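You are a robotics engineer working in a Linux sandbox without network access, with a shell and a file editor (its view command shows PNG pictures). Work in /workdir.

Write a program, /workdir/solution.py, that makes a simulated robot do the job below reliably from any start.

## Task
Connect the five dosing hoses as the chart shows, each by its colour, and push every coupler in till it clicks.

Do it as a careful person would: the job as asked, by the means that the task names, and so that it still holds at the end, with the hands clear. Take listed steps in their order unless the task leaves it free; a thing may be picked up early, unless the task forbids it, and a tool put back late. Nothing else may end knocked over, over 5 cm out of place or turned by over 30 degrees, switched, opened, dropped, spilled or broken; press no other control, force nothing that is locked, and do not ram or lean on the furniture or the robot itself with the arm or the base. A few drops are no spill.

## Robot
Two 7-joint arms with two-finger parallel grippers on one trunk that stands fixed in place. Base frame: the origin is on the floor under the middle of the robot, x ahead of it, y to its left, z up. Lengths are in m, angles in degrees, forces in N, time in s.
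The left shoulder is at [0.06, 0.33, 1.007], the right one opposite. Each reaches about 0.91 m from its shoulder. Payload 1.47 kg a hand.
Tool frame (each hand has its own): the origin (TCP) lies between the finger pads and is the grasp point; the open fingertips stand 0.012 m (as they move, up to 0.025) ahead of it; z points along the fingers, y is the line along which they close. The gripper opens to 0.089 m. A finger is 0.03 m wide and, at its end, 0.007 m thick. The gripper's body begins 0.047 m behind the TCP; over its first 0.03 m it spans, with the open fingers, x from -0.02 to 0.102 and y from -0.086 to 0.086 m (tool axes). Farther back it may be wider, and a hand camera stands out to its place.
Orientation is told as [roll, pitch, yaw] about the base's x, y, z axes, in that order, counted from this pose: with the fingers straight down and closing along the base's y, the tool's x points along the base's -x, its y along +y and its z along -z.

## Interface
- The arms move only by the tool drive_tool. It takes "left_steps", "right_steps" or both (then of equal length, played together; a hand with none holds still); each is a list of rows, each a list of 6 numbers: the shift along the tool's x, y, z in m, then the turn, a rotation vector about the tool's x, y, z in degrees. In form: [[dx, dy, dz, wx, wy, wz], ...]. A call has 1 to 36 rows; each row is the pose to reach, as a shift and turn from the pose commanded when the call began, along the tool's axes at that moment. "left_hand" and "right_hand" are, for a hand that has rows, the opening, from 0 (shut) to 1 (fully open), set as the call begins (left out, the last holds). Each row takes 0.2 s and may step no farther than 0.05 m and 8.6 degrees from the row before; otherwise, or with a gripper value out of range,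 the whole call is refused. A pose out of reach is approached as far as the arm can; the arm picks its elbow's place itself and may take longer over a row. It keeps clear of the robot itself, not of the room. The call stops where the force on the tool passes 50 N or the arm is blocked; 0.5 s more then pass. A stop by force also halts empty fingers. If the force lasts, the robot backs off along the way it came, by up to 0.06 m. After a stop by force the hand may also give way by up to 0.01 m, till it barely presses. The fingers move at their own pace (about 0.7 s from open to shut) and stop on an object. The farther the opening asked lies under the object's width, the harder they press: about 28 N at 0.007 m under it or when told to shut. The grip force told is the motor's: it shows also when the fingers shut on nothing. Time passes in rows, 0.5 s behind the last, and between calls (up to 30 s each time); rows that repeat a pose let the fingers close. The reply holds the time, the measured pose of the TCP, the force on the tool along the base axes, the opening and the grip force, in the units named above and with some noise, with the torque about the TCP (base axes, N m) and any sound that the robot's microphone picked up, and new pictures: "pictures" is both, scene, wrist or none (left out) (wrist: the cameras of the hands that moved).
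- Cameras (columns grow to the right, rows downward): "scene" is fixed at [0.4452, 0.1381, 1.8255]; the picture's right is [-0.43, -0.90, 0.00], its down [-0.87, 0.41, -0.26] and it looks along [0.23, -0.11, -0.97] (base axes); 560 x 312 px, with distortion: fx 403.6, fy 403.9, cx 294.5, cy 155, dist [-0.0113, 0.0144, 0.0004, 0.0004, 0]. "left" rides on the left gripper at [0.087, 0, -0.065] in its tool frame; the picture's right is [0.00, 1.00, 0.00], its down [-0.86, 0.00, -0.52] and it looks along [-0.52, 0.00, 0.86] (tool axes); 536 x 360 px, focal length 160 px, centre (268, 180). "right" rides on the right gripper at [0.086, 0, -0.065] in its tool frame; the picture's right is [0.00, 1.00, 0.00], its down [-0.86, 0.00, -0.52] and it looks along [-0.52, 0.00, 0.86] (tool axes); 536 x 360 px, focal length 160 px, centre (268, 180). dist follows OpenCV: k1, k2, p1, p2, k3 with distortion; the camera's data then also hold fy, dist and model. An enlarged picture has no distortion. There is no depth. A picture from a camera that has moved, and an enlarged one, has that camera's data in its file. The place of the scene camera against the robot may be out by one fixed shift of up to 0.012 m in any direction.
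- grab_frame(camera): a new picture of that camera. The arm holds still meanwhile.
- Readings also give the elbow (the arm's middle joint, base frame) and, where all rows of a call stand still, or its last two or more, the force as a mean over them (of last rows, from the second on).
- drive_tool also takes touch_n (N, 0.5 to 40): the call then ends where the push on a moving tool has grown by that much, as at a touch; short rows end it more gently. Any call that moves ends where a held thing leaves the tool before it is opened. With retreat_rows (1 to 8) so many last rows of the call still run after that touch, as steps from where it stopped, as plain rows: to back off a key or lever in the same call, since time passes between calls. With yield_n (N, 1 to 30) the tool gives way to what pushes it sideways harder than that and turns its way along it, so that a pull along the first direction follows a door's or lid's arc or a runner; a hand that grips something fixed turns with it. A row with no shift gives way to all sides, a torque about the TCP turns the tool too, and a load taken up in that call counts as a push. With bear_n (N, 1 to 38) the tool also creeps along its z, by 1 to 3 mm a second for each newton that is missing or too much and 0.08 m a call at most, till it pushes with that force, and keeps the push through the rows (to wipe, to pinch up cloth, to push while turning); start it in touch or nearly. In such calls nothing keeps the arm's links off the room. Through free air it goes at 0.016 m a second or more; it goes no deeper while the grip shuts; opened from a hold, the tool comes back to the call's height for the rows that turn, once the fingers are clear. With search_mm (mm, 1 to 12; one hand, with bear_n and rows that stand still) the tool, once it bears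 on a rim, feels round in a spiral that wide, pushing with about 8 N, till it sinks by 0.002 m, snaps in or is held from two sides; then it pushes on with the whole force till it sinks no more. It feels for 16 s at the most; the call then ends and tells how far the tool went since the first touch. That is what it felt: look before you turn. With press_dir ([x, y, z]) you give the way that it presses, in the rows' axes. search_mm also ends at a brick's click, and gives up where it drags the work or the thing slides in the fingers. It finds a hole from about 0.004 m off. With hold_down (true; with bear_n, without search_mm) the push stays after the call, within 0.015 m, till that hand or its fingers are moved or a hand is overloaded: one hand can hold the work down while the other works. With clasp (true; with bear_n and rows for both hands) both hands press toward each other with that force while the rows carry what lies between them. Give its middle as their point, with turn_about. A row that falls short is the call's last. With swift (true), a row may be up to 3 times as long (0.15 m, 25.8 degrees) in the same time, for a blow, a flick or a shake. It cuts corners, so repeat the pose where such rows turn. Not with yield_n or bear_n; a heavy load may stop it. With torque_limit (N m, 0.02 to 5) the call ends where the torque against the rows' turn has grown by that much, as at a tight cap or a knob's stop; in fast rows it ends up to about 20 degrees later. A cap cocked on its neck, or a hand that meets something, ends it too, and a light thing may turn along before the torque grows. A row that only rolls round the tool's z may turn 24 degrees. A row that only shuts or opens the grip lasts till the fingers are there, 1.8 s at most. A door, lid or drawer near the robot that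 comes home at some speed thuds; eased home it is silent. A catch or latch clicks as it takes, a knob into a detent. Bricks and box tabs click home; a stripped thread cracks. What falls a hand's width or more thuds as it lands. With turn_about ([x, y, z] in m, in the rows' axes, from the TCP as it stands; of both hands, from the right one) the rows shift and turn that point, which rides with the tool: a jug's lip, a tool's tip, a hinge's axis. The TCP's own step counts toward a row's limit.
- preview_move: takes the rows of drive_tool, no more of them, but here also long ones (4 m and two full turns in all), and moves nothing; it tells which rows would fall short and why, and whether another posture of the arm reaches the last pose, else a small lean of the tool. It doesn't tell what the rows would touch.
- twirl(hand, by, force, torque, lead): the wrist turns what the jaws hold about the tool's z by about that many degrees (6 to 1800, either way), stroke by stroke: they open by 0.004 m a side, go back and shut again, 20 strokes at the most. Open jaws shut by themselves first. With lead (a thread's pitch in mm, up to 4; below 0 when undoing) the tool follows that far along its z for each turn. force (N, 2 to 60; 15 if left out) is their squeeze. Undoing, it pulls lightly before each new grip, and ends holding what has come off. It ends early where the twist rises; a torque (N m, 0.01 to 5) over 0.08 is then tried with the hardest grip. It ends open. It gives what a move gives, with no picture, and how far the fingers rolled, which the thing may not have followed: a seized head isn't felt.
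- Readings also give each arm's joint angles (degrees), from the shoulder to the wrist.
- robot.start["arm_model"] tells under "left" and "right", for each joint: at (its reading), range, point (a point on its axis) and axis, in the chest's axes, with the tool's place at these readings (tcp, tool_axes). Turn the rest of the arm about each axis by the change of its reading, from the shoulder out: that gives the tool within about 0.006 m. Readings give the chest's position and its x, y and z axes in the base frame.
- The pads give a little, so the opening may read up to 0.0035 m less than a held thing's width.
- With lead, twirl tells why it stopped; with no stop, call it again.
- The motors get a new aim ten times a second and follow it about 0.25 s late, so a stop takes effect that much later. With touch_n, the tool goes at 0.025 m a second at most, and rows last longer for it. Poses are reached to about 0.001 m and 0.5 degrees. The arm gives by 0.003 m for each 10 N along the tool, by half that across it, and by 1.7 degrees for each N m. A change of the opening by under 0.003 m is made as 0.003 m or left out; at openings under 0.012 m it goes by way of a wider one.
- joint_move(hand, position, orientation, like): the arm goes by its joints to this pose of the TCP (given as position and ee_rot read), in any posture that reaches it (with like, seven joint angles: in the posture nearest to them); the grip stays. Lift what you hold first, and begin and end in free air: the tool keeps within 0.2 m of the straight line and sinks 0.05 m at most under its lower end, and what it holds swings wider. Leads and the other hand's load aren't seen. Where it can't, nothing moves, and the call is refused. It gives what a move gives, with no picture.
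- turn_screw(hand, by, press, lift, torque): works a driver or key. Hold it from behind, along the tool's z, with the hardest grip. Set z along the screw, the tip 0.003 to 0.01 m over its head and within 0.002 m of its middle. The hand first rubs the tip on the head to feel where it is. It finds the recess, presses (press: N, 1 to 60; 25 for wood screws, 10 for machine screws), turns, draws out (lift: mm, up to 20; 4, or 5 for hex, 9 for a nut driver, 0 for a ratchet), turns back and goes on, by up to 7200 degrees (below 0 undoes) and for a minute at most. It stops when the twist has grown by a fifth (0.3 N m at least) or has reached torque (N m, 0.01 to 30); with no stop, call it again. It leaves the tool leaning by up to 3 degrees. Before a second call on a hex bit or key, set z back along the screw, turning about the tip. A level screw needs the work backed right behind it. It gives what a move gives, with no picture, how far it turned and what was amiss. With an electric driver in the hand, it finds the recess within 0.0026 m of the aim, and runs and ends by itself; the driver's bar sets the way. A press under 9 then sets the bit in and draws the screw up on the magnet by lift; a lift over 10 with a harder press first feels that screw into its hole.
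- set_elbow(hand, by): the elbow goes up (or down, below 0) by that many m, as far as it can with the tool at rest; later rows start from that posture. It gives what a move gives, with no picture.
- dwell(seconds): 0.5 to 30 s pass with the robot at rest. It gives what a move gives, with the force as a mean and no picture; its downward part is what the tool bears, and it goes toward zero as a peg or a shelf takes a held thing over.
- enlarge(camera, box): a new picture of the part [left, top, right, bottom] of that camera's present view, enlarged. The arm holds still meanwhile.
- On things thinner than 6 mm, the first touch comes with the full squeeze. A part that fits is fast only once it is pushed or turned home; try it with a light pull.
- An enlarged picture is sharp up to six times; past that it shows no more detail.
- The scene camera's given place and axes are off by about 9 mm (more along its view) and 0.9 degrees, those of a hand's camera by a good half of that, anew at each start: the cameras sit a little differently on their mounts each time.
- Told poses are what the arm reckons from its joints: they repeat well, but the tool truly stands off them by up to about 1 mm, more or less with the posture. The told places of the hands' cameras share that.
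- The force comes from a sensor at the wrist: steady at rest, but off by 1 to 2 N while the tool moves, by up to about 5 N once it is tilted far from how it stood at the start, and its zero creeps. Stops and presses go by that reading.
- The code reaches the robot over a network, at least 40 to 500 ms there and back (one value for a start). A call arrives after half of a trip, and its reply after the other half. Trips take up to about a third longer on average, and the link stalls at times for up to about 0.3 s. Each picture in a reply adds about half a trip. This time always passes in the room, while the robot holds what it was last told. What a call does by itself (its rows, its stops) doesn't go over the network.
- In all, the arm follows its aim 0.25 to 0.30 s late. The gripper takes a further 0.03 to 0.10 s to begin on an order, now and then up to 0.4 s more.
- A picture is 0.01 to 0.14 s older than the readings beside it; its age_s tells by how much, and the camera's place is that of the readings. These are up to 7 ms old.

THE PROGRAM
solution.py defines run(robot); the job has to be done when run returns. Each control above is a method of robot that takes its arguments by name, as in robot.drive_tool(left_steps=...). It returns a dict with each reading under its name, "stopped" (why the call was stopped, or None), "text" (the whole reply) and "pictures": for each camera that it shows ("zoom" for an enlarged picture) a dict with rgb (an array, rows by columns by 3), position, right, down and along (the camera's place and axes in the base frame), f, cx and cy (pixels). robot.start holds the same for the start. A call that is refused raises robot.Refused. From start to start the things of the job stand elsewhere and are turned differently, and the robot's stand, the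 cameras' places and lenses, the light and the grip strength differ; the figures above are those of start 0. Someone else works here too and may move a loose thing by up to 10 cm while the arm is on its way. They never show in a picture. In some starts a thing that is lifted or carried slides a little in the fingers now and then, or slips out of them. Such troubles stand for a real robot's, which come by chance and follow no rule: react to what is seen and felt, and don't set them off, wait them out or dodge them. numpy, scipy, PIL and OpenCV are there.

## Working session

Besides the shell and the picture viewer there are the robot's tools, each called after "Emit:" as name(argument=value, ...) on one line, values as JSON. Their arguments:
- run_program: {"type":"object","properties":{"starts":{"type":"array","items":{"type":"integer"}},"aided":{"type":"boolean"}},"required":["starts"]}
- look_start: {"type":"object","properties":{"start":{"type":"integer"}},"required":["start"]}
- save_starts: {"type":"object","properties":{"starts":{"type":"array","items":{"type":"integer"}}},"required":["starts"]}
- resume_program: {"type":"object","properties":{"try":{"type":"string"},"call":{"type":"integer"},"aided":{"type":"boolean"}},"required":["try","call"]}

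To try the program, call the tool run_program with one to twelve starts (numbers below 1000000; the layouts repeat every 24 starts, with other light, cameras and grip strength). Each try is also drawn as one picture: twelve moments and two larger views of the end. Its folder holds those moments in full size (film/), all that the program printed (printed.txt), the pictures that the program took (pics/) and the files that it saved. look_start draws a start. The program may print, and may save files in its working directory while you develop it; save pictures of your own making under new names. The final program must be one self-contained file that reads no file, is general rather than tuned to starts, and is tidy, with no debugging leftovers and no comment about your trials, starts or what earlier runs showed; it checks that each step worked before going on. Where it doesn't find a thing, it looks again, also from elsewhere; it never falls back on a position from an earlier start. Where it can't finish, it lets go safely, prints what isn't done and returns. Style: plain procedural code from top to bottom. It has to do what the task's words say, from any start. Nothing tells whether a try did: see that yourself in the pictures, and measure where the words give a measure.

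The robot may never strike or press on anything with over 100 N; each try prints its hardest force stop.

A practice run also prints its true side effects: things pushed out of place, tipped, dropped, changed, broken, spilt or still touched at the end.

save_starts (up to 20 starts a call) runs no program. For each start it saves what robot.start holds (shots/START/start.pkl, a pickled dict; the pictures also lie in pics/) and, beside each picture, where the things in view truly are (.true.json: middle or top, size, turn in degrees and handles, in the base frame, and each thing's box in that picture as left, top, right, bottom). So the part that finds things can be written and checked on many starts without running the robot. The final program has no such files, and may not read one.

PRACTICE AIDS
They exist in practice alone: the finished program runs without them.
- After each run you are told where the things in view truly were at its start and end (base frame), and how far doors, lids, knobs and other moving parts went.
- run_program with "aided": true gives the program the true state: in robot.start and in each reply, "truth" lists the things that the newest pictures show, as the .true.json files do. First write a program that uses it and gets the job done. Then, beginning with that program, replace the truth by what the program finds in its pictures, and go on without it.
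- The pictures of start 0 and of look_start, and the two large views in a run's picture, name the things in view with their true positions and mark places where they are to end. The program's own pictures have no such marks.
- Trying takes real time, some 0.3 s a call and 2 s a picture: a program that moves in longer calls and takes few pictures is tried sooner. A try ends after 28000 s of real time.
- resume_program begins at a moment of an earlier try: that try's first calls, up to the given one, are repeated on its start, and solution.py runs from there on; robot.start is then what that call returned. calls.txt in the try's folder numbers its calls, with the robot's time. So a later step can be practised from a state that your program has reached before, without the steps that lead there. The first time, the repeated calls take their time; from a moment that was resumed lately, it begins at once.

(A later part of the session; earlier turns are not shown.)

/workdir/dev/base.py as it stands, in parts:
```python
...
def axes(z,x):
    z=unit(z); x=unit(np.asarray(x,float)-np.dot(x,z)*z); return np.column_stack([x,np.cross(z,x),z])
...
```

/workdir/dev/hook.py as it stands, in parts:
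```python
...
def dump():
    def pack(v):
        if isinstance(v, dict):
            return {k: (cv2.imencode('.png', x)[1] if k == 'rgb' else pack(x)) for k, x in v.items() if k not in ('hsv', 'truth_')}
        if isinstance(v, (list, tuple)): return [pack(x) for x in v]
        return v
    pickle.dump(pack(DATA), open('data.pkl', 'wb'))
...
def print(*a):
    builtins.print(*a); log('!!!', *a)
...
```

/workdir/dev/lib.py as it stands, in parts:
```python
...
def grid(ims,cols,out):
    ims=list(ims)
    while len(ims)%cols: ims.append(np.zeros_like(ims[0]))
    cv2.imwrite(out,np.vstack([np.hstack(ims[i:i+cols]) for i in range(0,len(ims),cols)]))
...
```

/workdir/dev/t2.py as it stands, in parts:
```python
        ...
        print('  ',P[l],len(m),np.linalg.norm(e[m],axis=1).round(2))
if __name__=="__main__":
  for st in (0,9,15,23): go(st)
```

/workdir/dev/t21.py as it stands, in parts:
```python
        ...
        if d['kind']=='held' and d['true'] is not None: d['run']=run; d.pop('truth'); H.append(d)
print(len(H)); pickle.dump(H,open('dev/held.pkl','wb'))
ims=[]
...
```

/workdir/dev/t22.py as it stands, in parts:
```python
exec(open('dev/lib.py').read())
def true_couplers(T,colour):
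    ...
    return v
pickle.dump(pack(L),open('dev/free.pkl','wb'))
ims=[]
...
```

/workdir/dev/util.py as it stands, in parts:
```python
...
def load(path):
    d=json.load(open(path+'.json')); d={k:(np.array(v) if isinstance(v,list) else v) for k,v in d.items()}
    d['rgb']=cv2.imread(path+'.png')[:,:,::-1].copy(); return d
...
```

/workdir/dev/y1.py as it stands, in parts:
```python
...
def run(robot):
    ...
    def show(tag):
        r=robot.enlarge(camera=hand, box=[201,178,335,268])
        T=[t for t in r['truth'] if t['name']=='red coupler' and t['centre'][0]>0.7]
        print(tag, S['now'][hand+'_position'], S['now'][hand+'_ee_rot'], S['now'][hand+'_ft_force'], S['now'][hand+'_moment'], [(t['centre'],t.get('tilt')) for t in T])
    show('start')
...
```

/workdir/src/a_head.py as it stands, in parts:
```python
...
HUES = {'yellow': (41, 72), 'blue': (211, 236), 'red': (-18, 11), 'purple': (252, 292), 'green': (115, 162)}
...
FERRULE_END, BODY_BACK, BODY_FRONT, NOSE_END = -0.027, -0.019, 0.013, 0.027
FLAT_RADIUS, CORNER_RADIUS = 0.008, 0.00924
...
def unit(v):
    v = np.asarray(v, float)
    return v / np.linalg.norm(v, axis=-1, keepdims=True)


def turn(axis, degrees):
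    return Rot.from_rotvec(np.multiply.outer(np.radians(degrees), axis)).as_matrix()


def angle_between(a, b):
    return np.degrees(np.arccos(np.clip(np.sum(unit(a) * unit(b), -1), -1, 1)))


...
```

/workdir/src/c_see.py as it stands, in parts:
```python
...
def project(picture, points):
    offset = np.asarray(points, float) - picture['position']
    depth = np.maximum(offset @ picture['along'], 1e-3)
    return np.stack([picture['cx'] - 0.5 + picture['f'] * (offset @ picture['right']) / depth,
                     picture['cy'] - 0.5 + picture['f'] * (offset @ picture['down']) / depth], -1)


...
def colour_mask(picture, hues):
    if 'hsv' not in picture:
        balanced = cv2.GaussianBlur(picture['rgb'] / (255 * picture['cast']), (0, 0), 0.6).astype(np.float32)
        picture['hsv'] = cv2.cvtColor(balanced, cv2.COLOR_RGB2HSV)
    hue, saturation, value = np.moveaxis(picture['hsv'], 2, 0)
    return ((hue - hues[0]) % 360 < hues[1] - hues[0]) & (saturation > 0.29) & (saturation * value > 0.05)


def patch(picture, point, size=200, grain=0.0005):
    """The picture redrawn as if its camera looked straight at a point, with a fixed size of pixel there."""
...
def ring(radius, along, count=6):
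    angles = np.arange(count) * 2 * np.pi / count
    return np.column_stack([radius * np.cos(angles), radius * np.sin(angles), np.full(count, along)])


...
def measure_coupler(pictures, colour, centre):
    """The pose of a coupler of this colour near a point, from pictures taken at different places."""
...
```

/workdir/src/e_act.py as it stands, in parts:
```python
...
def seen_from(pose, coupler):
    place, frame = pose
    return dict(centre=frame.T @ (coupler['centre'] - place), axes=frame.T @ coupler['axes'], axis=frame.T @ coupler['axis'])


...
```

View /workdir/v/a.png

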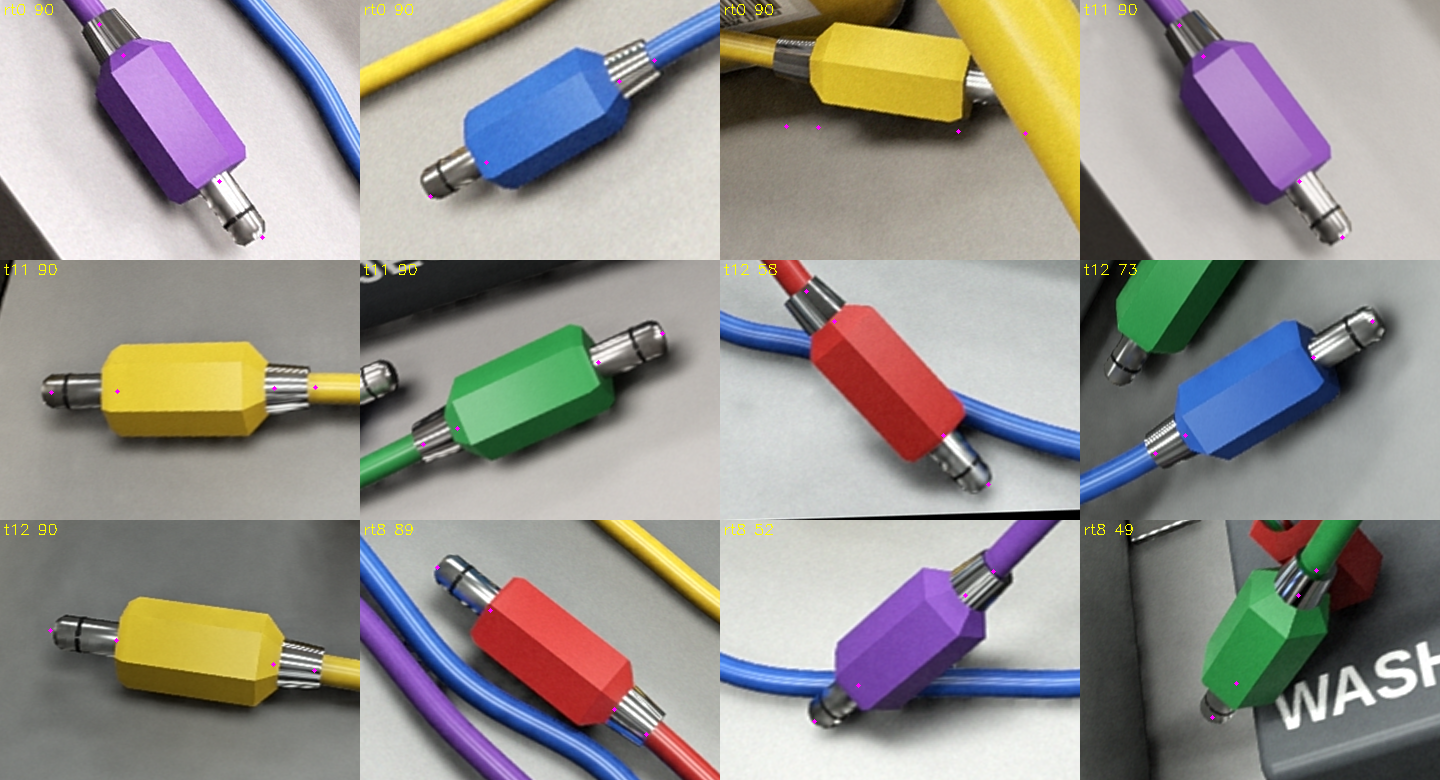

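```bash
cd /workdir && cat > dev/edge.py <<'EOF'
# profile: (along, radius) pairs
def build(P):
    global HEXAGON, PROFILE, EDGE_POINTS, EDGE_WAYS
    HEXAGON = np.array([[P['b0a'], P['b0r']], [P['b1a'], P['br']], [P['b2a'], P['br']], [P['b3a'], P['b3r']]])
    PROFILE = np.array([[-0.05, 0.003], [P['f0a'] - 1e-6, 0.003], [P['f0a'], P['f0r']], [P['b0a'] - 1e-6, P['f1r']], *HEXAGON,
                        [P['b3a'] + 1e-6, P['nr']], [0.025, P['nr']], [0.027, 0.002], [0.027001, 0]])
    corners = np.array([ring(radius, along) for along, radius in HEXAGON])
    lines = [*zip(corners[1:].reshape(-1, 3), np.roll(corners[1:], 1, 1).reshape(-1, 3)),
             *zip(corners[:-2].reshape(-1, 3), corners[1:-1].reshape(-1, 3))]
    for along, radius in ((P['f0a'], P['hr']), (P['f0a'], P['f0r']), (P['b0a'], P['f1r']), (P['b3a'], P['nr']), (P['n1a'], P['nr'] * 0.85)):
        circle = ring(radius, along, 14)
        lines += zip(circle, np.roll(circle, 1, 0))
    pts = [(a + share * (b - a), unit(b - a)) for a, b in lines for count in [1 + int(np.linalg.norm(b - a) / 0.0028)]
           for share in (np.arange(count) + 0.5) / count]
    EDGE_POINTS, EDGE_WAYS = map(np.array, zip(*pts))
P0 = dict(b0a=-0.019, b0r=0.0056, b1a=-0.0145, br=0.00924, b2a=0.0115, b3a=0.013, b3r=0.0078, f0a=-0.027, f0r=0.0045, f1r=0.005, nr=0.0035, hr=0.003, n1a=0.0262)
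build(P0)

def solid(points):
    """Whether points in a coupler's own axes lie inside it."""
    along = points[..., 2]
    flats = np.abs(points[..., :2] @ ring(1, 0, 12)[1:6:2, :2].T).max(-1) * CORNER_RADIUS / FLAT_RADIUS
    out = np.where((along > BODY_BACK) & (along < BODY_FRONT), flats, np.linalg.norm(points[..., :2], axis=-1))
    return out < np.interp(along, *PROFILE.T) - 0.00005

def edge_maps(view, blur=1.0, floor=0.012):
    image = np.log(cv2.GaussianBlur(view['rgb'].astype(np.float32), (0, 0), blur) + 25)
    across, down = (cv2.Sobel(image, -1, *way, scale=1 / 8) for way in ((1, 0), (0, 1)))
    tensor = np.dstack([(across * across).sum(2), 2 * (across * down).sum(2), (down * down).sum(2)])
    return tensor / (cv2.dilate(tensor[..., 0] + tensor[..., 2], np.ones((5, 5))) + floor ** 2)[..., None]

def visible(view, centre, axes):
    sight = unit((view['position'] - centre) @ axes - EDGE_POINTS)
    return ~solid(EDGE_POINTS + np.geomspace(0.0005, 0.035, 14)[:, None, None] * sight).any(0)

def edge_scores(view, maps, centres, axes, seen):
    points = centres[:, None] + EDGE_POINTS[seen] @ axes.transpose(0, 2, 1)
    pixels = project(view, points)
    way = unit(project(view, points + 0.0005 * EDGE_WAYS[seen] @ axes.transpose(0, 2, 1)) - pixels + 1e-9)
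    tensor = cv2.remap(maps, pixels.astype(np.float32), None, cv2.INTER_LINEAR)
    return tensor[..., 0] * way[..., 1] ** 2 - tensor[..., 1] * way[..., 0] * way[..., 1] + tensor[..., 2] * way[..., 0] ** 2

def fit_edges(views, coupler, trust_axes, shifts, turns, roll=20, rounds=14, count=300, weight=0.25, blur=1.0, floor=0.012, seed=0):
    spread = np.r_[shifts, np.radians(turns), np.radians(roll)]
    sharp = [edge_maps(view, blur, floor) for view in views]
    random = np.random.default_rng(seed)
    mean, cov = np.zeros(7), np.eye(7)
    def poses(values):
        values = np.atleast_2d(values) * spread
        return (coupler['centre'] + values[:, :3] @ trust_axes.T,
                Rot.from_rotvec(values[:, 3:6] @ trust_axes.T).as_matrix() @ coupler['axes'] @ turn(Z, np.degrees(values[:, 6])))
    for soft in np.geomspace(3, 0.4, rounds):
        values = random.multivariate_normal(mean, cov, count)
        (centre,), (axes,) = poses(mean)
        scores = sum(edge_scores(view, cv2.GaussianBlur(maps, (0, 0), soft), *poses(values), visible(view, centre, axes)).sum(1)
                     for view, maps in zip(views, sharp))
        best = values[np.argsort(weight * (values[:, :6] ** 2).sum(1) - scores)[:count // 8]]
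        mean, cov = best.mean(0), 0.3 * cov + 0.7 * np.cov(best.T)
    (centre,), (axes,) = poses(mean)
    fitness = np.mean([edge_scores(v, m, *poses(mean), visible(v, centre, axes)).mean() for v, m in zip(views, sharp)])
    return dict(centre=centre, axes=axes, axis=axes[:, 2], edges=fitness)

def drawe(view, fit, label='', s=2, crop=260):
    im = cv2.resize(view['rgb'][:, :, ::-1], None, fx=s, fy=s, interpolation=cv2.INTER_CUBIC)
    seen = visible(view, fit['centre'], fit['axes'])
    for p, w in zip(EDGE_POINTS[seen], EDGE_WAYS[seen]):
        q = (project(view, fit['centre'] + np.array([p - 0.0004 * w, p + 0.0004 * w]) @ fit['axes'].T) + 0.5) * s - 0.5
        cv2.line(im, *[tuple(x) for x in np.round(q * 16).astype(int).tolist()], (255, 255, 255), 1, cv2.LINE_AA, 4)
    c = im.shape[0] // 2; im = im[c - crop // 2:c + crop // 2, c - crop // 2:c + crop // 2].copy()
    cv2.putText(im, label, (3, 14), 0, 0.45, (0, 255, 255)); return im
def unpackd(v):
    if isinstance(v,dict): return {k:(cv2.imdecode(x,1) if k=='rgb' else unpackd(x)) for k,x in v.items()}
    if isinstance(v,list): return [unpackd(x) for x in v]
    return v
EOF
cat > dev/t23.py <<'EOF'
exec(open('dev/lib.py').read()); exec(open('dev/edge.py').read())
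L=unpackd(pickle.load(open('dev/free.pkl','rb'))); out=[]; ims=[]
print(len(EDGE_POINTS))
for k,d in enumerate(L):
    t=d['true']; m=measure_coupler(d['close'],d['colour'],t['centre']-0.003*t['axis'])
    t0=time.time(); views=[patch(p,m['centre'],260,0.0003) for p in d['close']]
    f=fit_edges(views,m,np.eye(3),[0.001]*3,[5]*3); dt=time.time()-t0
    e=lambda c: np.r_[(c['centre']-t['centre'])*1e3,(c['centre']-t['centre'])@t['axis']*1e3,angle_between(c['axis'],-Z)-t['tilt'],angle_between(c['axis'],t['axis'])]
    if m['match']>0.7: out.append((k,m,f,e(m),e(f),t['tilt']))
    if k%6==0: ims+= [drawe(v,f,'%d %.2f %.1f'%(k,f['edges'],e(f)[4]),crop=300) for v in views]
print(dt,len(out))
for sel,name in ((lambda o:o[5]>85,'flat'),(lambda o:o[5]<=85,'tilted')):
    for i in (3,4):
        E=np.array([o[i] for o in out if sel(o)]); print(name,len(E),'med',np.median(E,0).round(2),'sd',E.std(0).round(2))
pickle.dump(out,open('dev/freefit.pkl','wb'))
grid(ims[:20],5,'v/a.png')
EOF
time python3 dev/t23.py
```

```text
214
0.12646198272705078 72
flat 46 med [ 0.57 -0.16 -0.16 -0.12 -0.84  1.99] sd [0.59 0.73 0.56 0.76 2.41 1.61]
flat 46 med [ 0.25 -0.11  0.08 -0.19  0.95  1.84] sd [1.   0.79 0.97 0.8  1.54 0.91]
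tilted 26 med [ 0.29 -0.19  0.3  -0.37 -3.64  4.53] sd [ 0.6   0.76  0.97  0.96 20.61 33.35]
tilted 26 med [-0.1  -0.06  0.52 -0.32  0.33  1.  ] sd [ 0.72  1.04  0.93  0.99 19.71 34.23]
real	0m19.660s
user	0m19.731s
sys	0m0.120s
```

View /workdir/v/a.png

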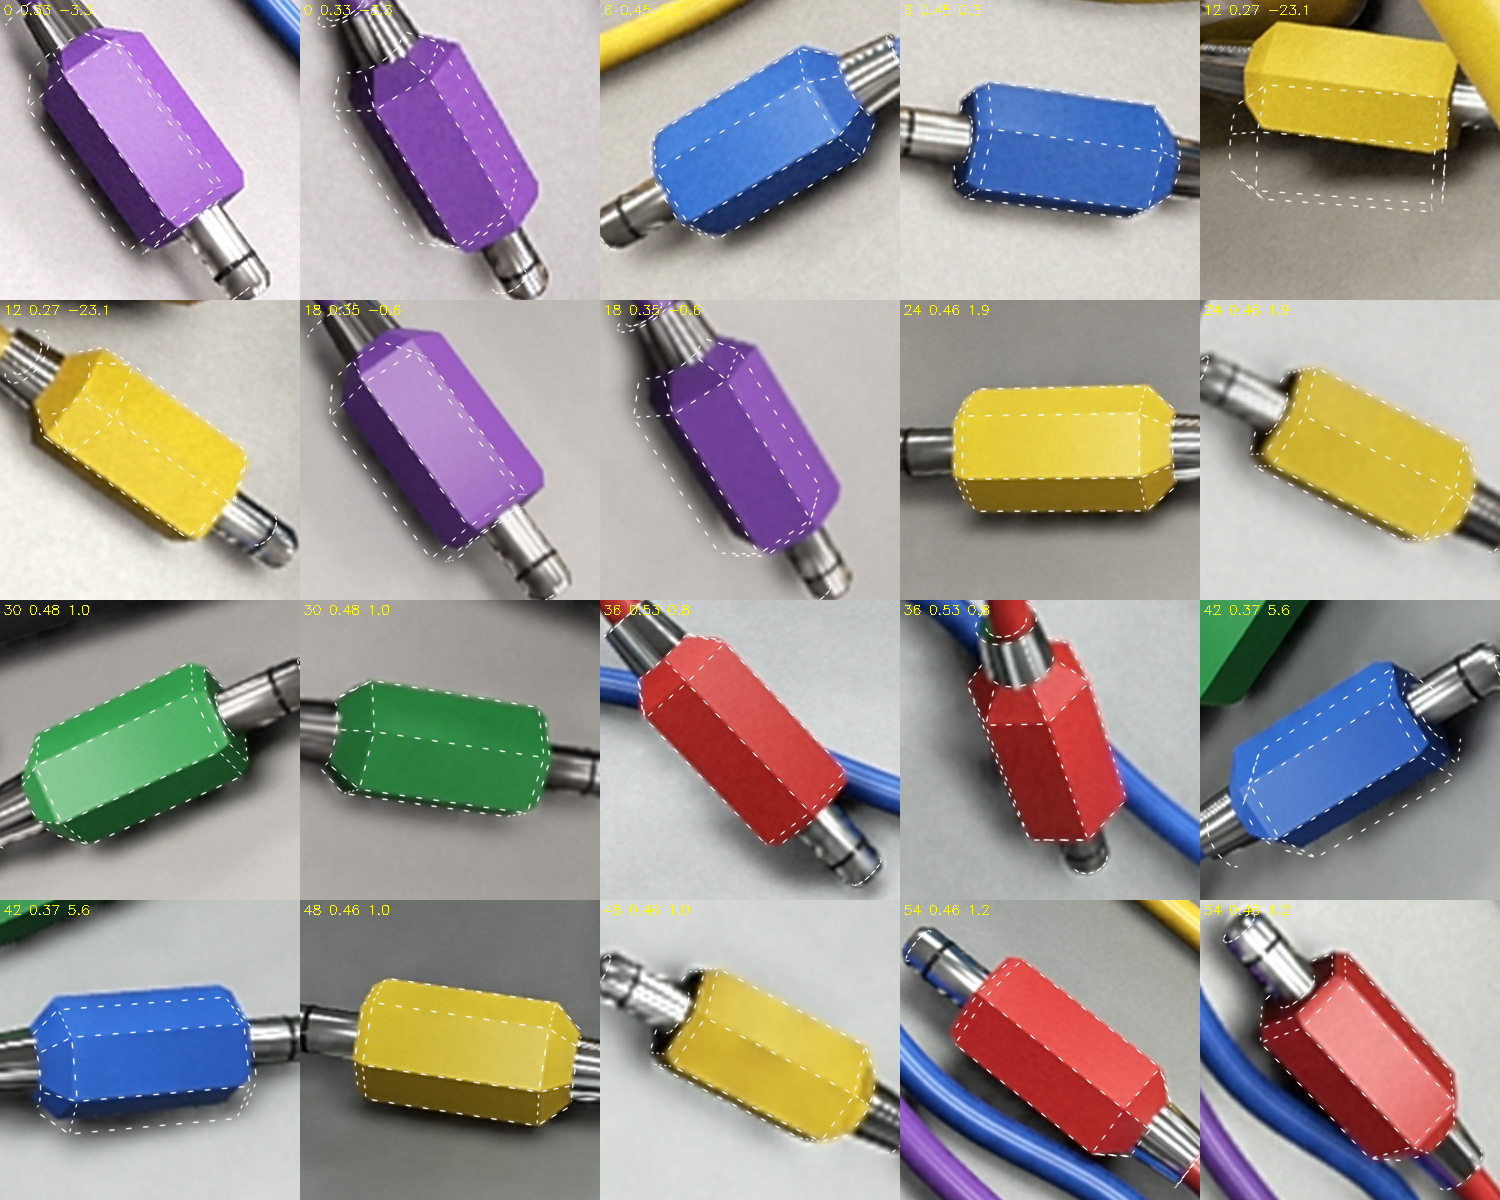

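```bash
cd /workdir && python3 - <<'EOF'
s=open('dev/edge.py').read()
a=s.index('def edge_scores'); b=s.index('def drawe')
s=s[:a]+'''def edge_scores(view, maps, centres, axes, seen):
    points = centres[:, None] + EDGE_POINTS[seen] @ axes.transpose(0, 2, 1)
    pixels = project(view, points)
    way = unit(project(view, points + 0.0005 * EDGE_WAYS[seen] @ axes.transpose(0, 2, 1)) - pixels + 1e-9)
    found = cv2.remap(maps, pixels.astype(np.float32), None, cv2.INTER_LINEAR)
    coloured = (EDGE_POINTS[seen, 2] > BODY_BACK - 1e-4) & (np.linalg.norm(EDGE_POINTS[seen, :2], axis=1) > 0.0052)
    return (found[..., 0] * way[..., 1] ** 2 - found[..., 1] * way[..., 0] * way[..., 1] + found[..., 2] * way[..., 0] ** 2
            - coloured * found[..., 3])

def edge_patch(picture, centre, colour, blur=1.0, floor=0.012, stray=0.6, sat=0.2):
    view = patch(picture, centre, 260, 0.0003)
    colour_mask(view, HUES[colour]); hue, saturation, value = np.moveaxis(view['hsv'], 2, 0); hues = HUES[colour]
    mask = ((hue - hues[0] + 5) % 360 < hues[1] - hues[0] + 10) & (saturation > sat) & (saturation * value > 0.02)
    outside = cv2.distanceTransform(1 - cv2.morphologyEx(mask.astype(np.uint8), cv2.MORPH_OPEN, np.ones((3, 3))), cv2.DIST_L2, 5)
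    return dict(view, mask=mask, maps=np.dstack([edge_maps(view, blur, floor), stray * np.clip((outside - 1) / 4, 0, 1)]))

def fit_edges(views, coupler, trust_axes, shifts, turns, rounds=12, count=240, weight=0.25, rolls=(0, 20, 40), soft0=3):
    spread = np.r_[shifts, np.radians(turns), np.radians(8)]
    random = np.random.default_rng(0)
    def poses(values):
        values = np.atleast_2d(values) * spread
        return (coupler['centre'] + values[:, :3] @ trust_axes.T,
                Rot.from_rotvec(values[:, 3:6] @ trust_axes.T).as_matrix() @ coupler['axes'] @ turn(Z, np.degrees(values[:, 6])))
    def merits(values, maps):
        (centre,), (axes,) = poses(values.mean(0))
        found = np.hstack([edge_scores(view, image, *poses(values), visible(view, centre, axes)) for view, image in zip(views, maps)])
        return found.mean(1) - weight / 100 / len(views) * (values[:, :6] ** 2).sum(1)
    stages = [[cv2.GaussianBlur(view['maps'], (0, 0), soft) for view in views] for soft in np.geomspace(soft0, 0.4, rounds)]
    fits = []
    for roll in rolls:
        mean, cov = np.r_[np.zeros(6), roll / 8], np.eye(7)
        for maps in stages:
            values = random.multivariate_normal(mean, cov, count)
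            best = values[np.argsort(-merits(values, maps))[:count // 8]]
            mean, cov = best.mean(0), 0.3 * cov + 0.7 * np.cov(best.T)
        (centre,), (axes,) = poses(mean)
        fits.append(dict(centre=centre, axes=axes, axis=axes[:, 2], edges=merits(mean[None], stages[-1])[0]))
    return max(fits, key=lambda fit: fit['edges'])

'''+s[b:]
open('dev/edge.py','w').write(s)
EOF
cat > dev/t24.py <<'EOF'
exec(open('dev/lib.py').read()); exec(open('dev/edge.py').read())
L=unpackd(pickle.load(open('dev/free.pkl','rb'))); O=pickle.load(open('dev/freefit.pkl','rb'))
O=[o for o in O if o[3][5]<20 and o[1]['match']>0.75]
# calibrate the profile on single views
items=[]
for k,m,*_ in O[::2]:
    d=L[k]; views=[edge_patch(p,m['centre'],d['colour']) for p in d['close']]
    f=fit_edges(views,m,np.eye(3),[0.001]*3,[5]*3)
    items.append([views,f])
print(np.sort([f['edges'] for v,f in items]).round(2))
P=dict(P0)
for it in range(3):
    singles=[]
    for views,f in items:
        for v in views:
            A=np.column_stack([v['right'],v['down'],v['along']])
            singles.append((v,fit_edges([v],f,A,[0.0004,0.0004,0.00001],[0.5,0.5,0.7],rolls=(0,),soft0=1.2,rounds=8,count=120)))
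    def total(P):
        build(P); return np.mean([edge_scores(v,v['maps'],f['centre'][None],f['axes'][None],visible(v,f['centre'],f['axes'])).mean() for v,f in singles])
    for key in P:
        ds=np.arange(-4,5)*0.00015; sc=[total(dict(P,**{key:P[key]+x})) for x in ds]
        P[key]+=ds[np.argmax(ndimage.gaussian_filter1d(sc,0.7))]
    print(round(total(P),3),{k:round(float(v)*1e3,2) for k,v in P.items()})
    for item in items: item[1]=fit_edges(item[0],item[1],np.eye(3),[0.0005]*3,[2]*3,rolls=(0,),soft0=1.5)
EOF
time python3 dev/t24.py
```

```text
[0.41 0.42 0.42 0.42 0.43 0.43 0.43 0.43 0.43 0.44 0.44 0.44 0.45 0.45 0.45 0.45 0.46 0.46 0.46 0.46 0.46 0.47 0.48 0.48 0.48 0.49 0.49 0.5  0.5  0.5  0.51 0.51 0.52 0.53 0.53 0.53]
0.53 {'b0a': -18.85, 'b0r': 5.45, 'b1a': -14.8, 'br': 9.24, 'b2a': 11.5, 'b3a': 13.0, 'b3r': 7.8, 'f0a': -26.85, 'f0r': 4.05, 'f1r': 4.85, 'nr': 3.65, 'hr': 2.4, 'n1a': 26.05}
0.538 {'b0a': -18.7, 'b0r': 5.45, 'b1a': -14.8, 'br': 9.24, 'b2a': 11.5, 'b3a': 13.0, 'b3r': 7.8, 'f0a': -26.85, 'f0r': 4.05, 'f1r': 4.55, 'nr': 3.8, 'hr': 1.8, 'n1a': 25.45}
0.553 {'b0a': -18.7, 'b0r': 5.45, 'b1a': -14.8, 'br': 9.24, 'b2a': 11.5, 'b3a': 13.15, 'b3r': 7.65, 'f0a': -26.85, 'f0r': 4.05, 'f1r': 4.55, 'nr': 4.4, 'hr': 1.2, 'n1a': 24.85}
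real	0m33.203s
user	0m31.388s
sys	0m1.984s
```

```bash
cd /workdir && sed -i "s/^P0 = .*/P0 = dict(b0a=-0.019, b0r=0.0055, b1a=-0.0149, br=0.00924, b2a=0.0115, b3a=0.013, b3r=0.0078, f0a=-0.027, f0r=0.0042, f1r=0.0048, nr=0.0036, hr=0.003, n1a=0.0261)/" dev/edge.py && cat > dev/t25.py <<'EOF'
exec(open('dev/lib.py').read()); exec(open('dev/edge.py').read())
H=pickle.load(open('dev/held.pkl','rb')); rng=np.random.default_rng(1)
lean=lambda a: np.degrees(np.arctan2(a[2],-a[0]))
out=[]; ims=[]
for k,d in enumerate(H):
    p,R=d['pose']; t=d['true']
    c=t['centre']*[1,0,1]+rng.normal(size=3)*[0.0015,0,0.0015]; A=turn(Y,rng.normal()*4)@t['axes']
    prior=dict(centre=p+R@c,axes=R@A)
    v=edge_patch(d['picture'],prior['centre'],d['colour'])
    f=fit_edges([v],prior,R,[0.002,0.0008,0.002],[1,5,1],weight=0.15)
    h=seen_from((p,R),f); tip=h['centre']+NOSE_END*h['axis']-t['centre']-NOSE_END*t['axis']
    out.append(np.r_[(h['centre']-t['centre'])*1e3,lean(h['axis'])-lean(t['axis']),np.degrees(h['axis'][1]),tip*1e3,f['edges']])
    ims.append(drawe(v,f,'%d %.2f %.1f'%(k,f['edges'],out[-1][3]),crop=300))
E=np.array(out); print('med',np.median(E,0).round(2),'\nsd',E.std(0).round(2),'\nmad',(1.48*np.median(abs(E-np.median(E,0)),0)).round(2))
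runs=np.array([d['run'] for d in H])
for r in sorted(set(runs)): print(r,(runs==r).sum(),np.median(E[runs==r],0).round(1),E[runs==r].std(0).round(1))
bad=np.argsort(-abs(E[:,3]-np.median(E[:,3])))[:10]
grid([ims[i] for i in bad]+[ims[i] for i in np.argsort(E[:,8])[:5]],5,'v/a.png')
EOF
time python3 dev/t25.py
```

```text
med [-0.84 -0.04  0.94  0.33  0.03 -0.7  -0.05  1.08  0.48] 
sd [1.12 0.77 1.12 3.42 0.84 1.18 0.97 2.03 0.08] 
mad [0.98 0.81 0.61 0.78 0.53 1.   1.04 0.79 0.07]
012_start0 6 [-0.6 -0.5  1.1  0.5  0.1 -0.6 -0.5  1.2  0.5] [0.3 0.2 0.3 0.4 0.4 0.3 0.3 0.4 0. ]
012_start8 6 [-0.7  0.3  0.9  0.2  0.2 -0.7  0.3  1.   0.5] [0.3 0.2 0.2 0.1 0.2 0.3 0.2 0.2 0. ]
013_start0 28 [-1.  -0.8  1.1  0.2 -0.2 -1.1 -0.9  1.2  0.5] [1.1 0.6 0.8 2.8 0.8 1.1 0.8 1.6 0.1]
013_start11 24 [-1.1 -0.   1.1  0.1 -0.1 -1.1 -0.1  1.1  0.5] [1.1 0.5 1.2 3.5 0.6 1.3 0.6 2.2 0.1]
013_start12 27 [-0.6 -0.6  0.7  0.6 -0.  -0.3 -0.4  1.   0.5] [1.2 0.8 1.2 4.  1.  1.1 1.1 2.  0.1]
013_start8 28 [-0.3  0.5  0.8  0.7  0.1 -0.2  0.7  1.   0.5] [1.3 0.6 1.4 3.8 1.  1.3 0.7 2.6 0.1]
real	0m13.704s
user	0m13.401s
sys	0m0.540s
```

View /workdir/v/a.png

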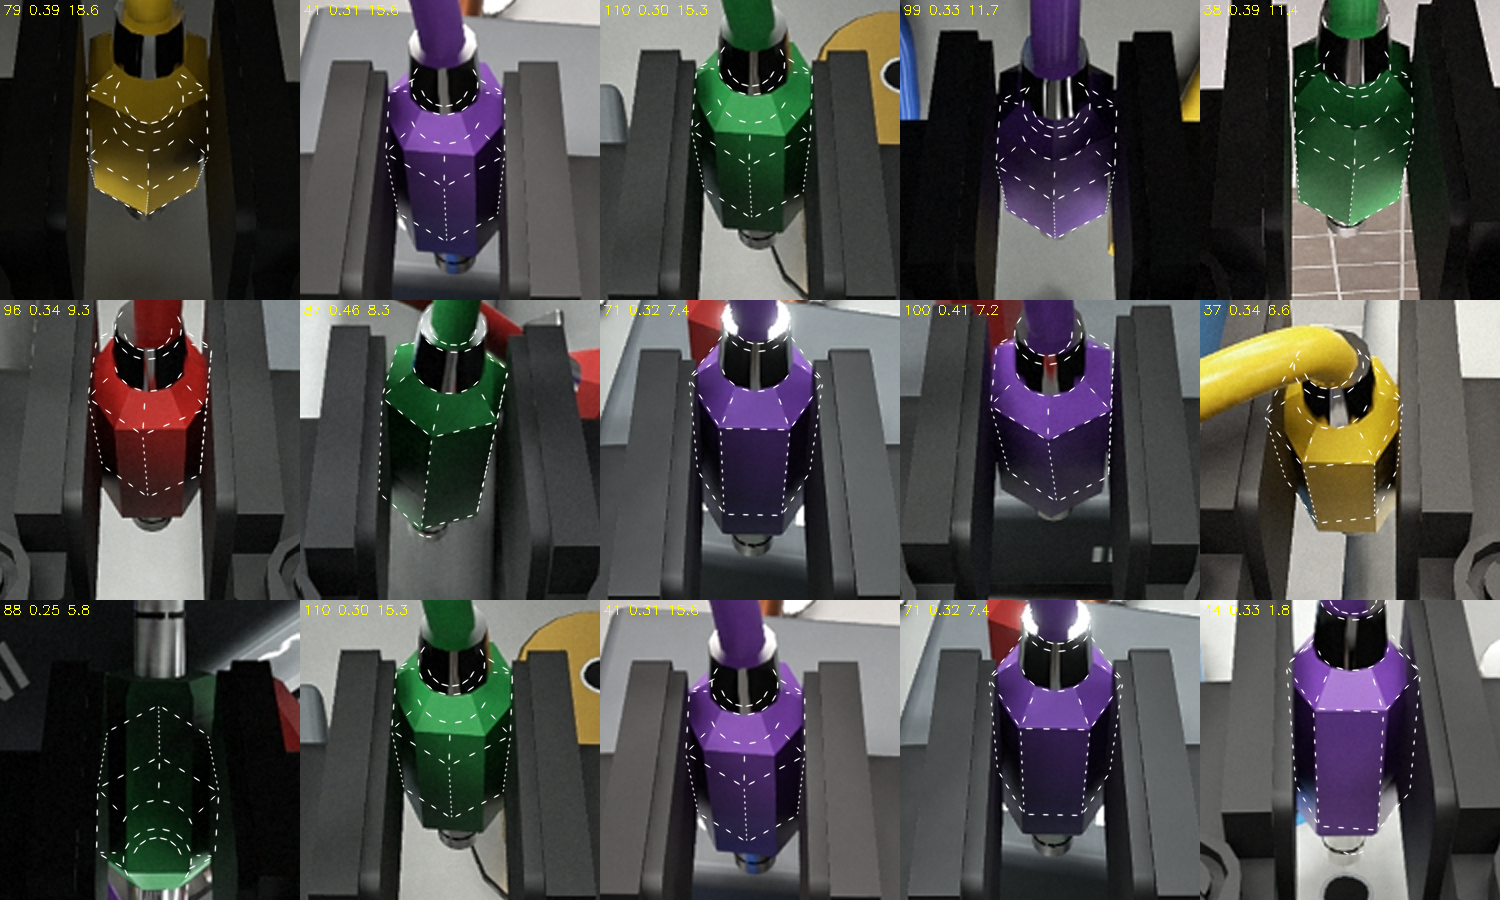

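```bash
cd /workdir && python3 - <<'EOF'
s=open('dev/edge.py').read()
a=s.index('def edge_scores'); b=s.index('def drawe')
s=s[:a]+'''CFG=dict(base=0.2, blur=1.0, floor=0.012, stray=0.3, first=1.5, n0=1000, n1=120, weight=0.1, dil=5, gam=25)
def edge_maps(view):
    image = np.log(cv2.GaussianBlur(view['rgb'].astype(np.float32), (0, 0), CFG['blur']) + CFG['gam'])
    across, down = (cv2.Sobel(image, -1, *way, scale=1 / 8) for way in ((1, 0), (0, 1)))
    tensor = np.dstack([(across * across).sum(2), 2 * (across * down).sum(2), (down * down).sum(2)])
    return tensor / (cv2.dilate(tensor[..., 0] + tensor[..., 2], np.ones((CFG['dil'],) * 2)) + CFG['floor'] ** 2)[..., None]

def edge_scores(view, maps, centres, axes, seen):
    points = centres[:, None] + EDGE_POINTS[seen] @ axes.transpose(0, 2, 1)
    pixels = project(view, points)
    step = project(view, points + 0.0003 * EDGE_WAYS[seen] @ axes.transpose(0, 2, 1)) - pixels + 1e-9
    length = np.linalg.norm(step, axis=2); way = step / length[..., None]
    found = cv2.remap(maps, pixels.astype(np.float32), None, cv2.INTER_LINEAR)
    coloured = (EDGE_POINTS[seen, 2] > BODY_BACK - 1e-4) & (np.linalg.norm(EDGE_POINTS[seen, :2], axis=1) > 0.0052)
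    return length * (found[..., 0] * way[..., 1] ** 2 - found[..., 1] * way[..., 0] * way[..., 1] + found[..., 2] * way[..., 0] ** 2
            - coloured * found[..., 3] - CFG['base'])

def edge_patch(picture, centre, colour, sat=0.2):
    view = patch(picture, centre, 260, 0.0003)
    colour_mask(view, HUES[colour]); hue, saturation, value = np.moveaxis(view['hsv'], 2, 0); hues = HUES[colour]
    mask = ((hue - hues[0] + 5) % 360 < hues[1] - hues[0] + 10) & (saturation > sat) & (saturation * value > 0.02)
    outside = cv2.distanceTransform(1 - cv2.morphologyEx(mask.astype(np.uint8), cv2.MORPH_OPEN, np.ones((3, 3))), cv2.DIST_L2, 5)
    return dict(view, mask=mask, maps=np.dstack([edge_maps(view), CFG['stray'] * np.clip((outside - 1) / 4, 0, 1)]))

def fit_edges(views, coupler, trust_axes, shifts, turns, rounds=8):
    spread = np.r_[shifts, np.radians(turns), np.radians(4)]
    random = np.random.default_rng(0)
    def poses(values):
        values = np.atleast_2d(values) * spread
        return (coupler['centre'] + values[:, :3] @ trust_axes.T,
                Rot.from_rotvec(values[:, 3:6] @ trust_axes.T).as_matrix() @ coupler['axes'] @ turn(Z, np.degrees(values[:, 6])))
    def merits(values, maps):
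        (centre,), (axes,) = poses(values.mean(0))
        found = sum(edge_scores(view, image, *poses(values), visible(view, centre, axes)).sum(1) for view, image in zip(views, maps))
        return (found - CFG['weight'] * (values[:, :6] ** 2).sum(1)) / len(views)
    stages = [[cv2.GaussianBlur(view['maps'], (0, 0), soft) for view in views] for soft in np.geomspace(CFG['first'], 0.4, rounds)]
    fits = []
    for roll in range(0, 60, 10):
        values = random.normal(size=(CFG['n0'], 7)) + np.eye(7)[6] * roll / 4
        for maps in stages:
            best = values[np.argsort(-merits(values, maps))[:10]]
            values = best[random.integers(0, 10, CFG['n1'])] + random.multivariate_normal(np.zeros(7), 0.3 * np.cov(best.T) + 0.003 * np.eye(7), CFG['n1'])
            values[:10] = best
        (centre,), (axes,) = poses(best[:5].mean(0))
        fits.append(dict(centre=centre, axes=axes, axis=axes[:, 2], edges=merits(best[:5].mean(0)[None], stages[-1])[0]))
    return max(fits, key=lambda fit: fit['edges'])

'''+s[b:]
open('dev/edge.py','w').write(s)
EOF
cat > dev/t25.py <<'EOF'
exec(open('dev/lib.py').read()); exec(open('dev/edge.py').read())
H=pickle.load(open('dev/held.pkl','rb'))
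lean=lambda a: np.degrees(np.arctan2(a[2],-a[0]))
def trial(show=False,**cfg):
    old=dict(CFG); CFG.update(cfg); rng=np.random.default_rng(1); out=[]; ims=[]
    for k,d in enumerate(H):
        p,R=d['pose']; t=d['true']
        c=t['centre']*[1,0,1]+rng.normal(size=3)*[0.0015,0,0.0015]; A=turn(Y,rng.normal()*4)@t['axes']
        if k==88: continue
        prior=dict(centre=p+R@c,axes=R@A)
        v=edge_patch(d['picture'],prior['centre'],d['colour'])
        f=fit_edges([v],prior,R,[0.002,0.0008,0.002],[1,5,1])
        h=seen_from((p,R),f); tip=h['centre']+NOSE_END*h['axis']-t['centre']-NOSE_END*t['axis']
        out.append(np.r_[(h['centre']-t['centre'])*1e3,lean(h['axis'])-lean(t['axis']),np.degrees(h['axis'][1]),tip*1e3,f['edges']])
        if show: ims.append(drawe(v,f,'%d %.1f %.1f'%(k,f['edges'],out[-1][3]),crop=300))
    E=np.array(out); print(cfg,'bad',(abs(E[:,3]-0.3)>2.5).sum(),'med',np.median(E,0).round(2),'mad',(1.48*np.median(abs(E-np.median(E,0)),0)).round(2),flush=True)
    CFG.update(old)
    if show:
        bad=np.argsort(-abs(E[:,3]-np.median(E[:,3])))[:10]
        grid([ims[i] for i in bad]+[ims[i] for i in np.argsort(E[:,8])[:5]],5,'v/a.png')
    return E
if __name__=='__main__' and len(sys.argv)>1:
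    for a in sys.argv[1:]: trial(**eval('dict(%s)'%a))
EOF
time (python3 dev/t25.py "" "floor=0.006" "stray=0" "n0=3000" & python3 dev/t25.py "base=0.1" "blur=1.4,floor=0.006" "gam=10" "stray=0.6"; wait)
```

```text
{} bad 2 med [-0.33 -0.14  0.66  0.37  0.01 -0.27 -0.1   0.84 22.67] mad [0.88 0.84 0.77 0.7  0.55 0.94 0.89 0.76 4.02]
{'base': 0.1} bad 2 med [-0.13 -0.14  0.48  0.46  0.1  -0.06 -0.11  0.75 30.76] mad [0.95 0.75 0.72 0.71 0.52 0.98 0.89 0.73 3.68]
{'floor': 0.006} bad 2 med [-0.32 -0.15  0.64  0.35 -0.01 -0.29 -0.13  0.88 23.13] mad [0.93 0.82 0.67 0.64 0.59 1.01 0.94 0.73 3.61]
{'blur': 1.4, 'floor': 0.006} bad 3 med [-0.49 -0.18  0.83  0.52  0.   -0.43 -0.1   1.03 24.42] mad [1.15 0.76 0.75 0.83 0.54 1.23 0.85 0.7  4.01]
{'stray': 0} bad 2 med [-0.07 -0.11  0.45  0.36 -0.    0.03 -0.09  0.73 23.15] mad [1.01 0.8  0.67 0.61 0.52 1.13 0.85 0.6  3.55]
{'gam': 10} bad 4 med [-0.48 -0.16  0.68  0.4   0.03 -0.44 -0.14  0.84 21.93] mad [1.1  0.78 0.74 0.71 0.55 1.12 0.84 0.68 3.56]
{'stray': 0.6} bad 5 med [-0.46 -0.14  0.78  0.32  0.05 -0.43 -0.15  0.93 22.36] mad [1.02 0.87 0.58 0.67 0.51 1.   0.9  0.77 4.54]
{'n0': 3000} bad 3 med [-0.24 -0.17  0.53  0.41 -0.03 -0.19 -0.12  0.78 23.24] mad [1.04 0.8  0.71 0.56 0.55 1.1  0.85 0.61 3.56]
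real	1m37.027s
user	2m36.477s
sys	0m25.358s
```

```bash
cd /workdir && sed -i "s/^CFG=.*/CFG=dict(base=0.15, blur=1.0, floor=0.008, stray=0.0, first=1.5, n0=1500, n1=120, weight=0.1, dil=5, gam=25)/" dev/edge.py && cat > dev/t26.py <<'EOF'
exec(open('dev/lib.py').read()); exec(open('dev/edge.py').read())
L=unpackd(pickle.load(open('dev/free.pkl','rb'))); O=pickle.load(open('dev/freefit.pkl','rb'))
O=[o for o in O if o[3][5]<20 and o[1]['match']>0.75]
for cfg in ({},dict(stray=0.3)):
    CFG.update(cfg); out=[]
    for k,m,*_ in O:
        d=L[k]; t=d['true']
        views=[edge_patch(p,m['centre'],d['colour']) for p in d['close']]
        f=fit_edges(views,m,np.eye(3),[0.0007]*3,[3.5]*3)
        e=lambda c: np.r_[(c['centre']-t['centre'])*1e3,(c['centre']-t['centre'])@t['axis']*1e3,angle_between(c['axis'],-Z)-t['tilt'],angle_between(c['axis'],t['axis']),c.get('edges',0)]
        g=f
        if 'third' in d: g=fit_edges([edge_patch(d['third'],f['centre'],d['colour'])],f,np.eye(3),[0.001,0.001,0.0004],[1]*3)
        out.append((e(m),e(f),e(g),t['tilt']))
    for sel,name in ((lambda o:o[3]>85,'flat'),(lambda o:o[3]<=85,'tilted')):
        for i in range(3):
            E=np.array([o[i] for o in out if sel(o)]); print(name,len(E),'med',np.median(E,0).round(2),'sd',E.std(0).round(2),'min',E[:,-1].min().round(1))
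EOF
(python3 dev/t25.py "show=True" & python3 dev/t26.py; wait)
```

```text
{} bad 2 med [ 0.13 -0.11  0.34  0.44  0.02  0.16 -0.16  0.64 27.64] mad [1.13 0.79 0.7  0.72 0.54 1.16 0.92 0.66 3.41]
flat 46 med [ 0.57 -0.16 -0.16 -0.12 -0.84  1.99  0.  ] sd [0.59 0.73 0.56 0.76 2.41 1.61 0.  ] min 0.0
flat 46 med [ 0.49 -0.01  0.29  0.03  0.45  1.41 31.38] sd [0.68 0.76 0.66 0.79 0.84 0.75 2.59] min 27.2
flat 46 med [ 0.34 -0.07  0.22 -0.03  0.34  1.12 35.31] sd [0.69 0.86 0.53 0.92 0.34 0.56 3.65] min 28.0
tilted 25 med [ 0.39 -0.15  0.3  -0.3  -3.66  4.5   0.  ] sd [0.6  0.76 0.77 0.79 2.7  1.97 0.  ] min 0.0
tilted 25 med [ 0.06 -0.15  0.49 -0.23 -0.08  1.09 33.98] sd [0.6  0.76 0.59 0.74 0.55 0.63 4.36] min 21.6
tilted 25 med [ 0.17 -0.21  0.5  -0.19 -0.15  1.15 39.15] sd [0.59 0.89 0.65 0.77 0.52 0.55 3.17] min 32.6
flat 46 med [ 0.57 -0.16 -0.16 -0.12 -0.84  1.99  0.  ] sd [0.59 0.73 0.56 0.76 2.41 1.61 0.  ] min 0.0
flat 46 med [ 0.51 -0.01  0.31  0.05  0.59  1.43 31.26] sd [0.67 0.75 0.65 0.78 0.86 0.73 2.65] min 26.8
flat 46 med [ 0.28 -0.12  0.13 -0.01  0.29  1.14 35.26] sd [0.68 0.87 0.52 0.92 0.35 0.61 3.57] min 28.0
tilted 25 med [ 0.39 -0.15  0.3  -0.3  -3.66  4.5   0.  ] sd [0.6  0.76 0.77 0.79 2.7  1.97 0.  ] min 0.0
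tilted 25 med [-0.03 -0.07  0.44 -0.21  0.07  1.03 33.77] sd [0.6  0.76 0.59 0.73 0.56 0.65 4.18] min 21.0
tilted 25 med [ 0.14 -0.28  0.5  -0.19 -0.13  1.16 38.62] sd [0.57 0.88 0.6  0.74 0.47 0.58 3.16] min 32.4
```

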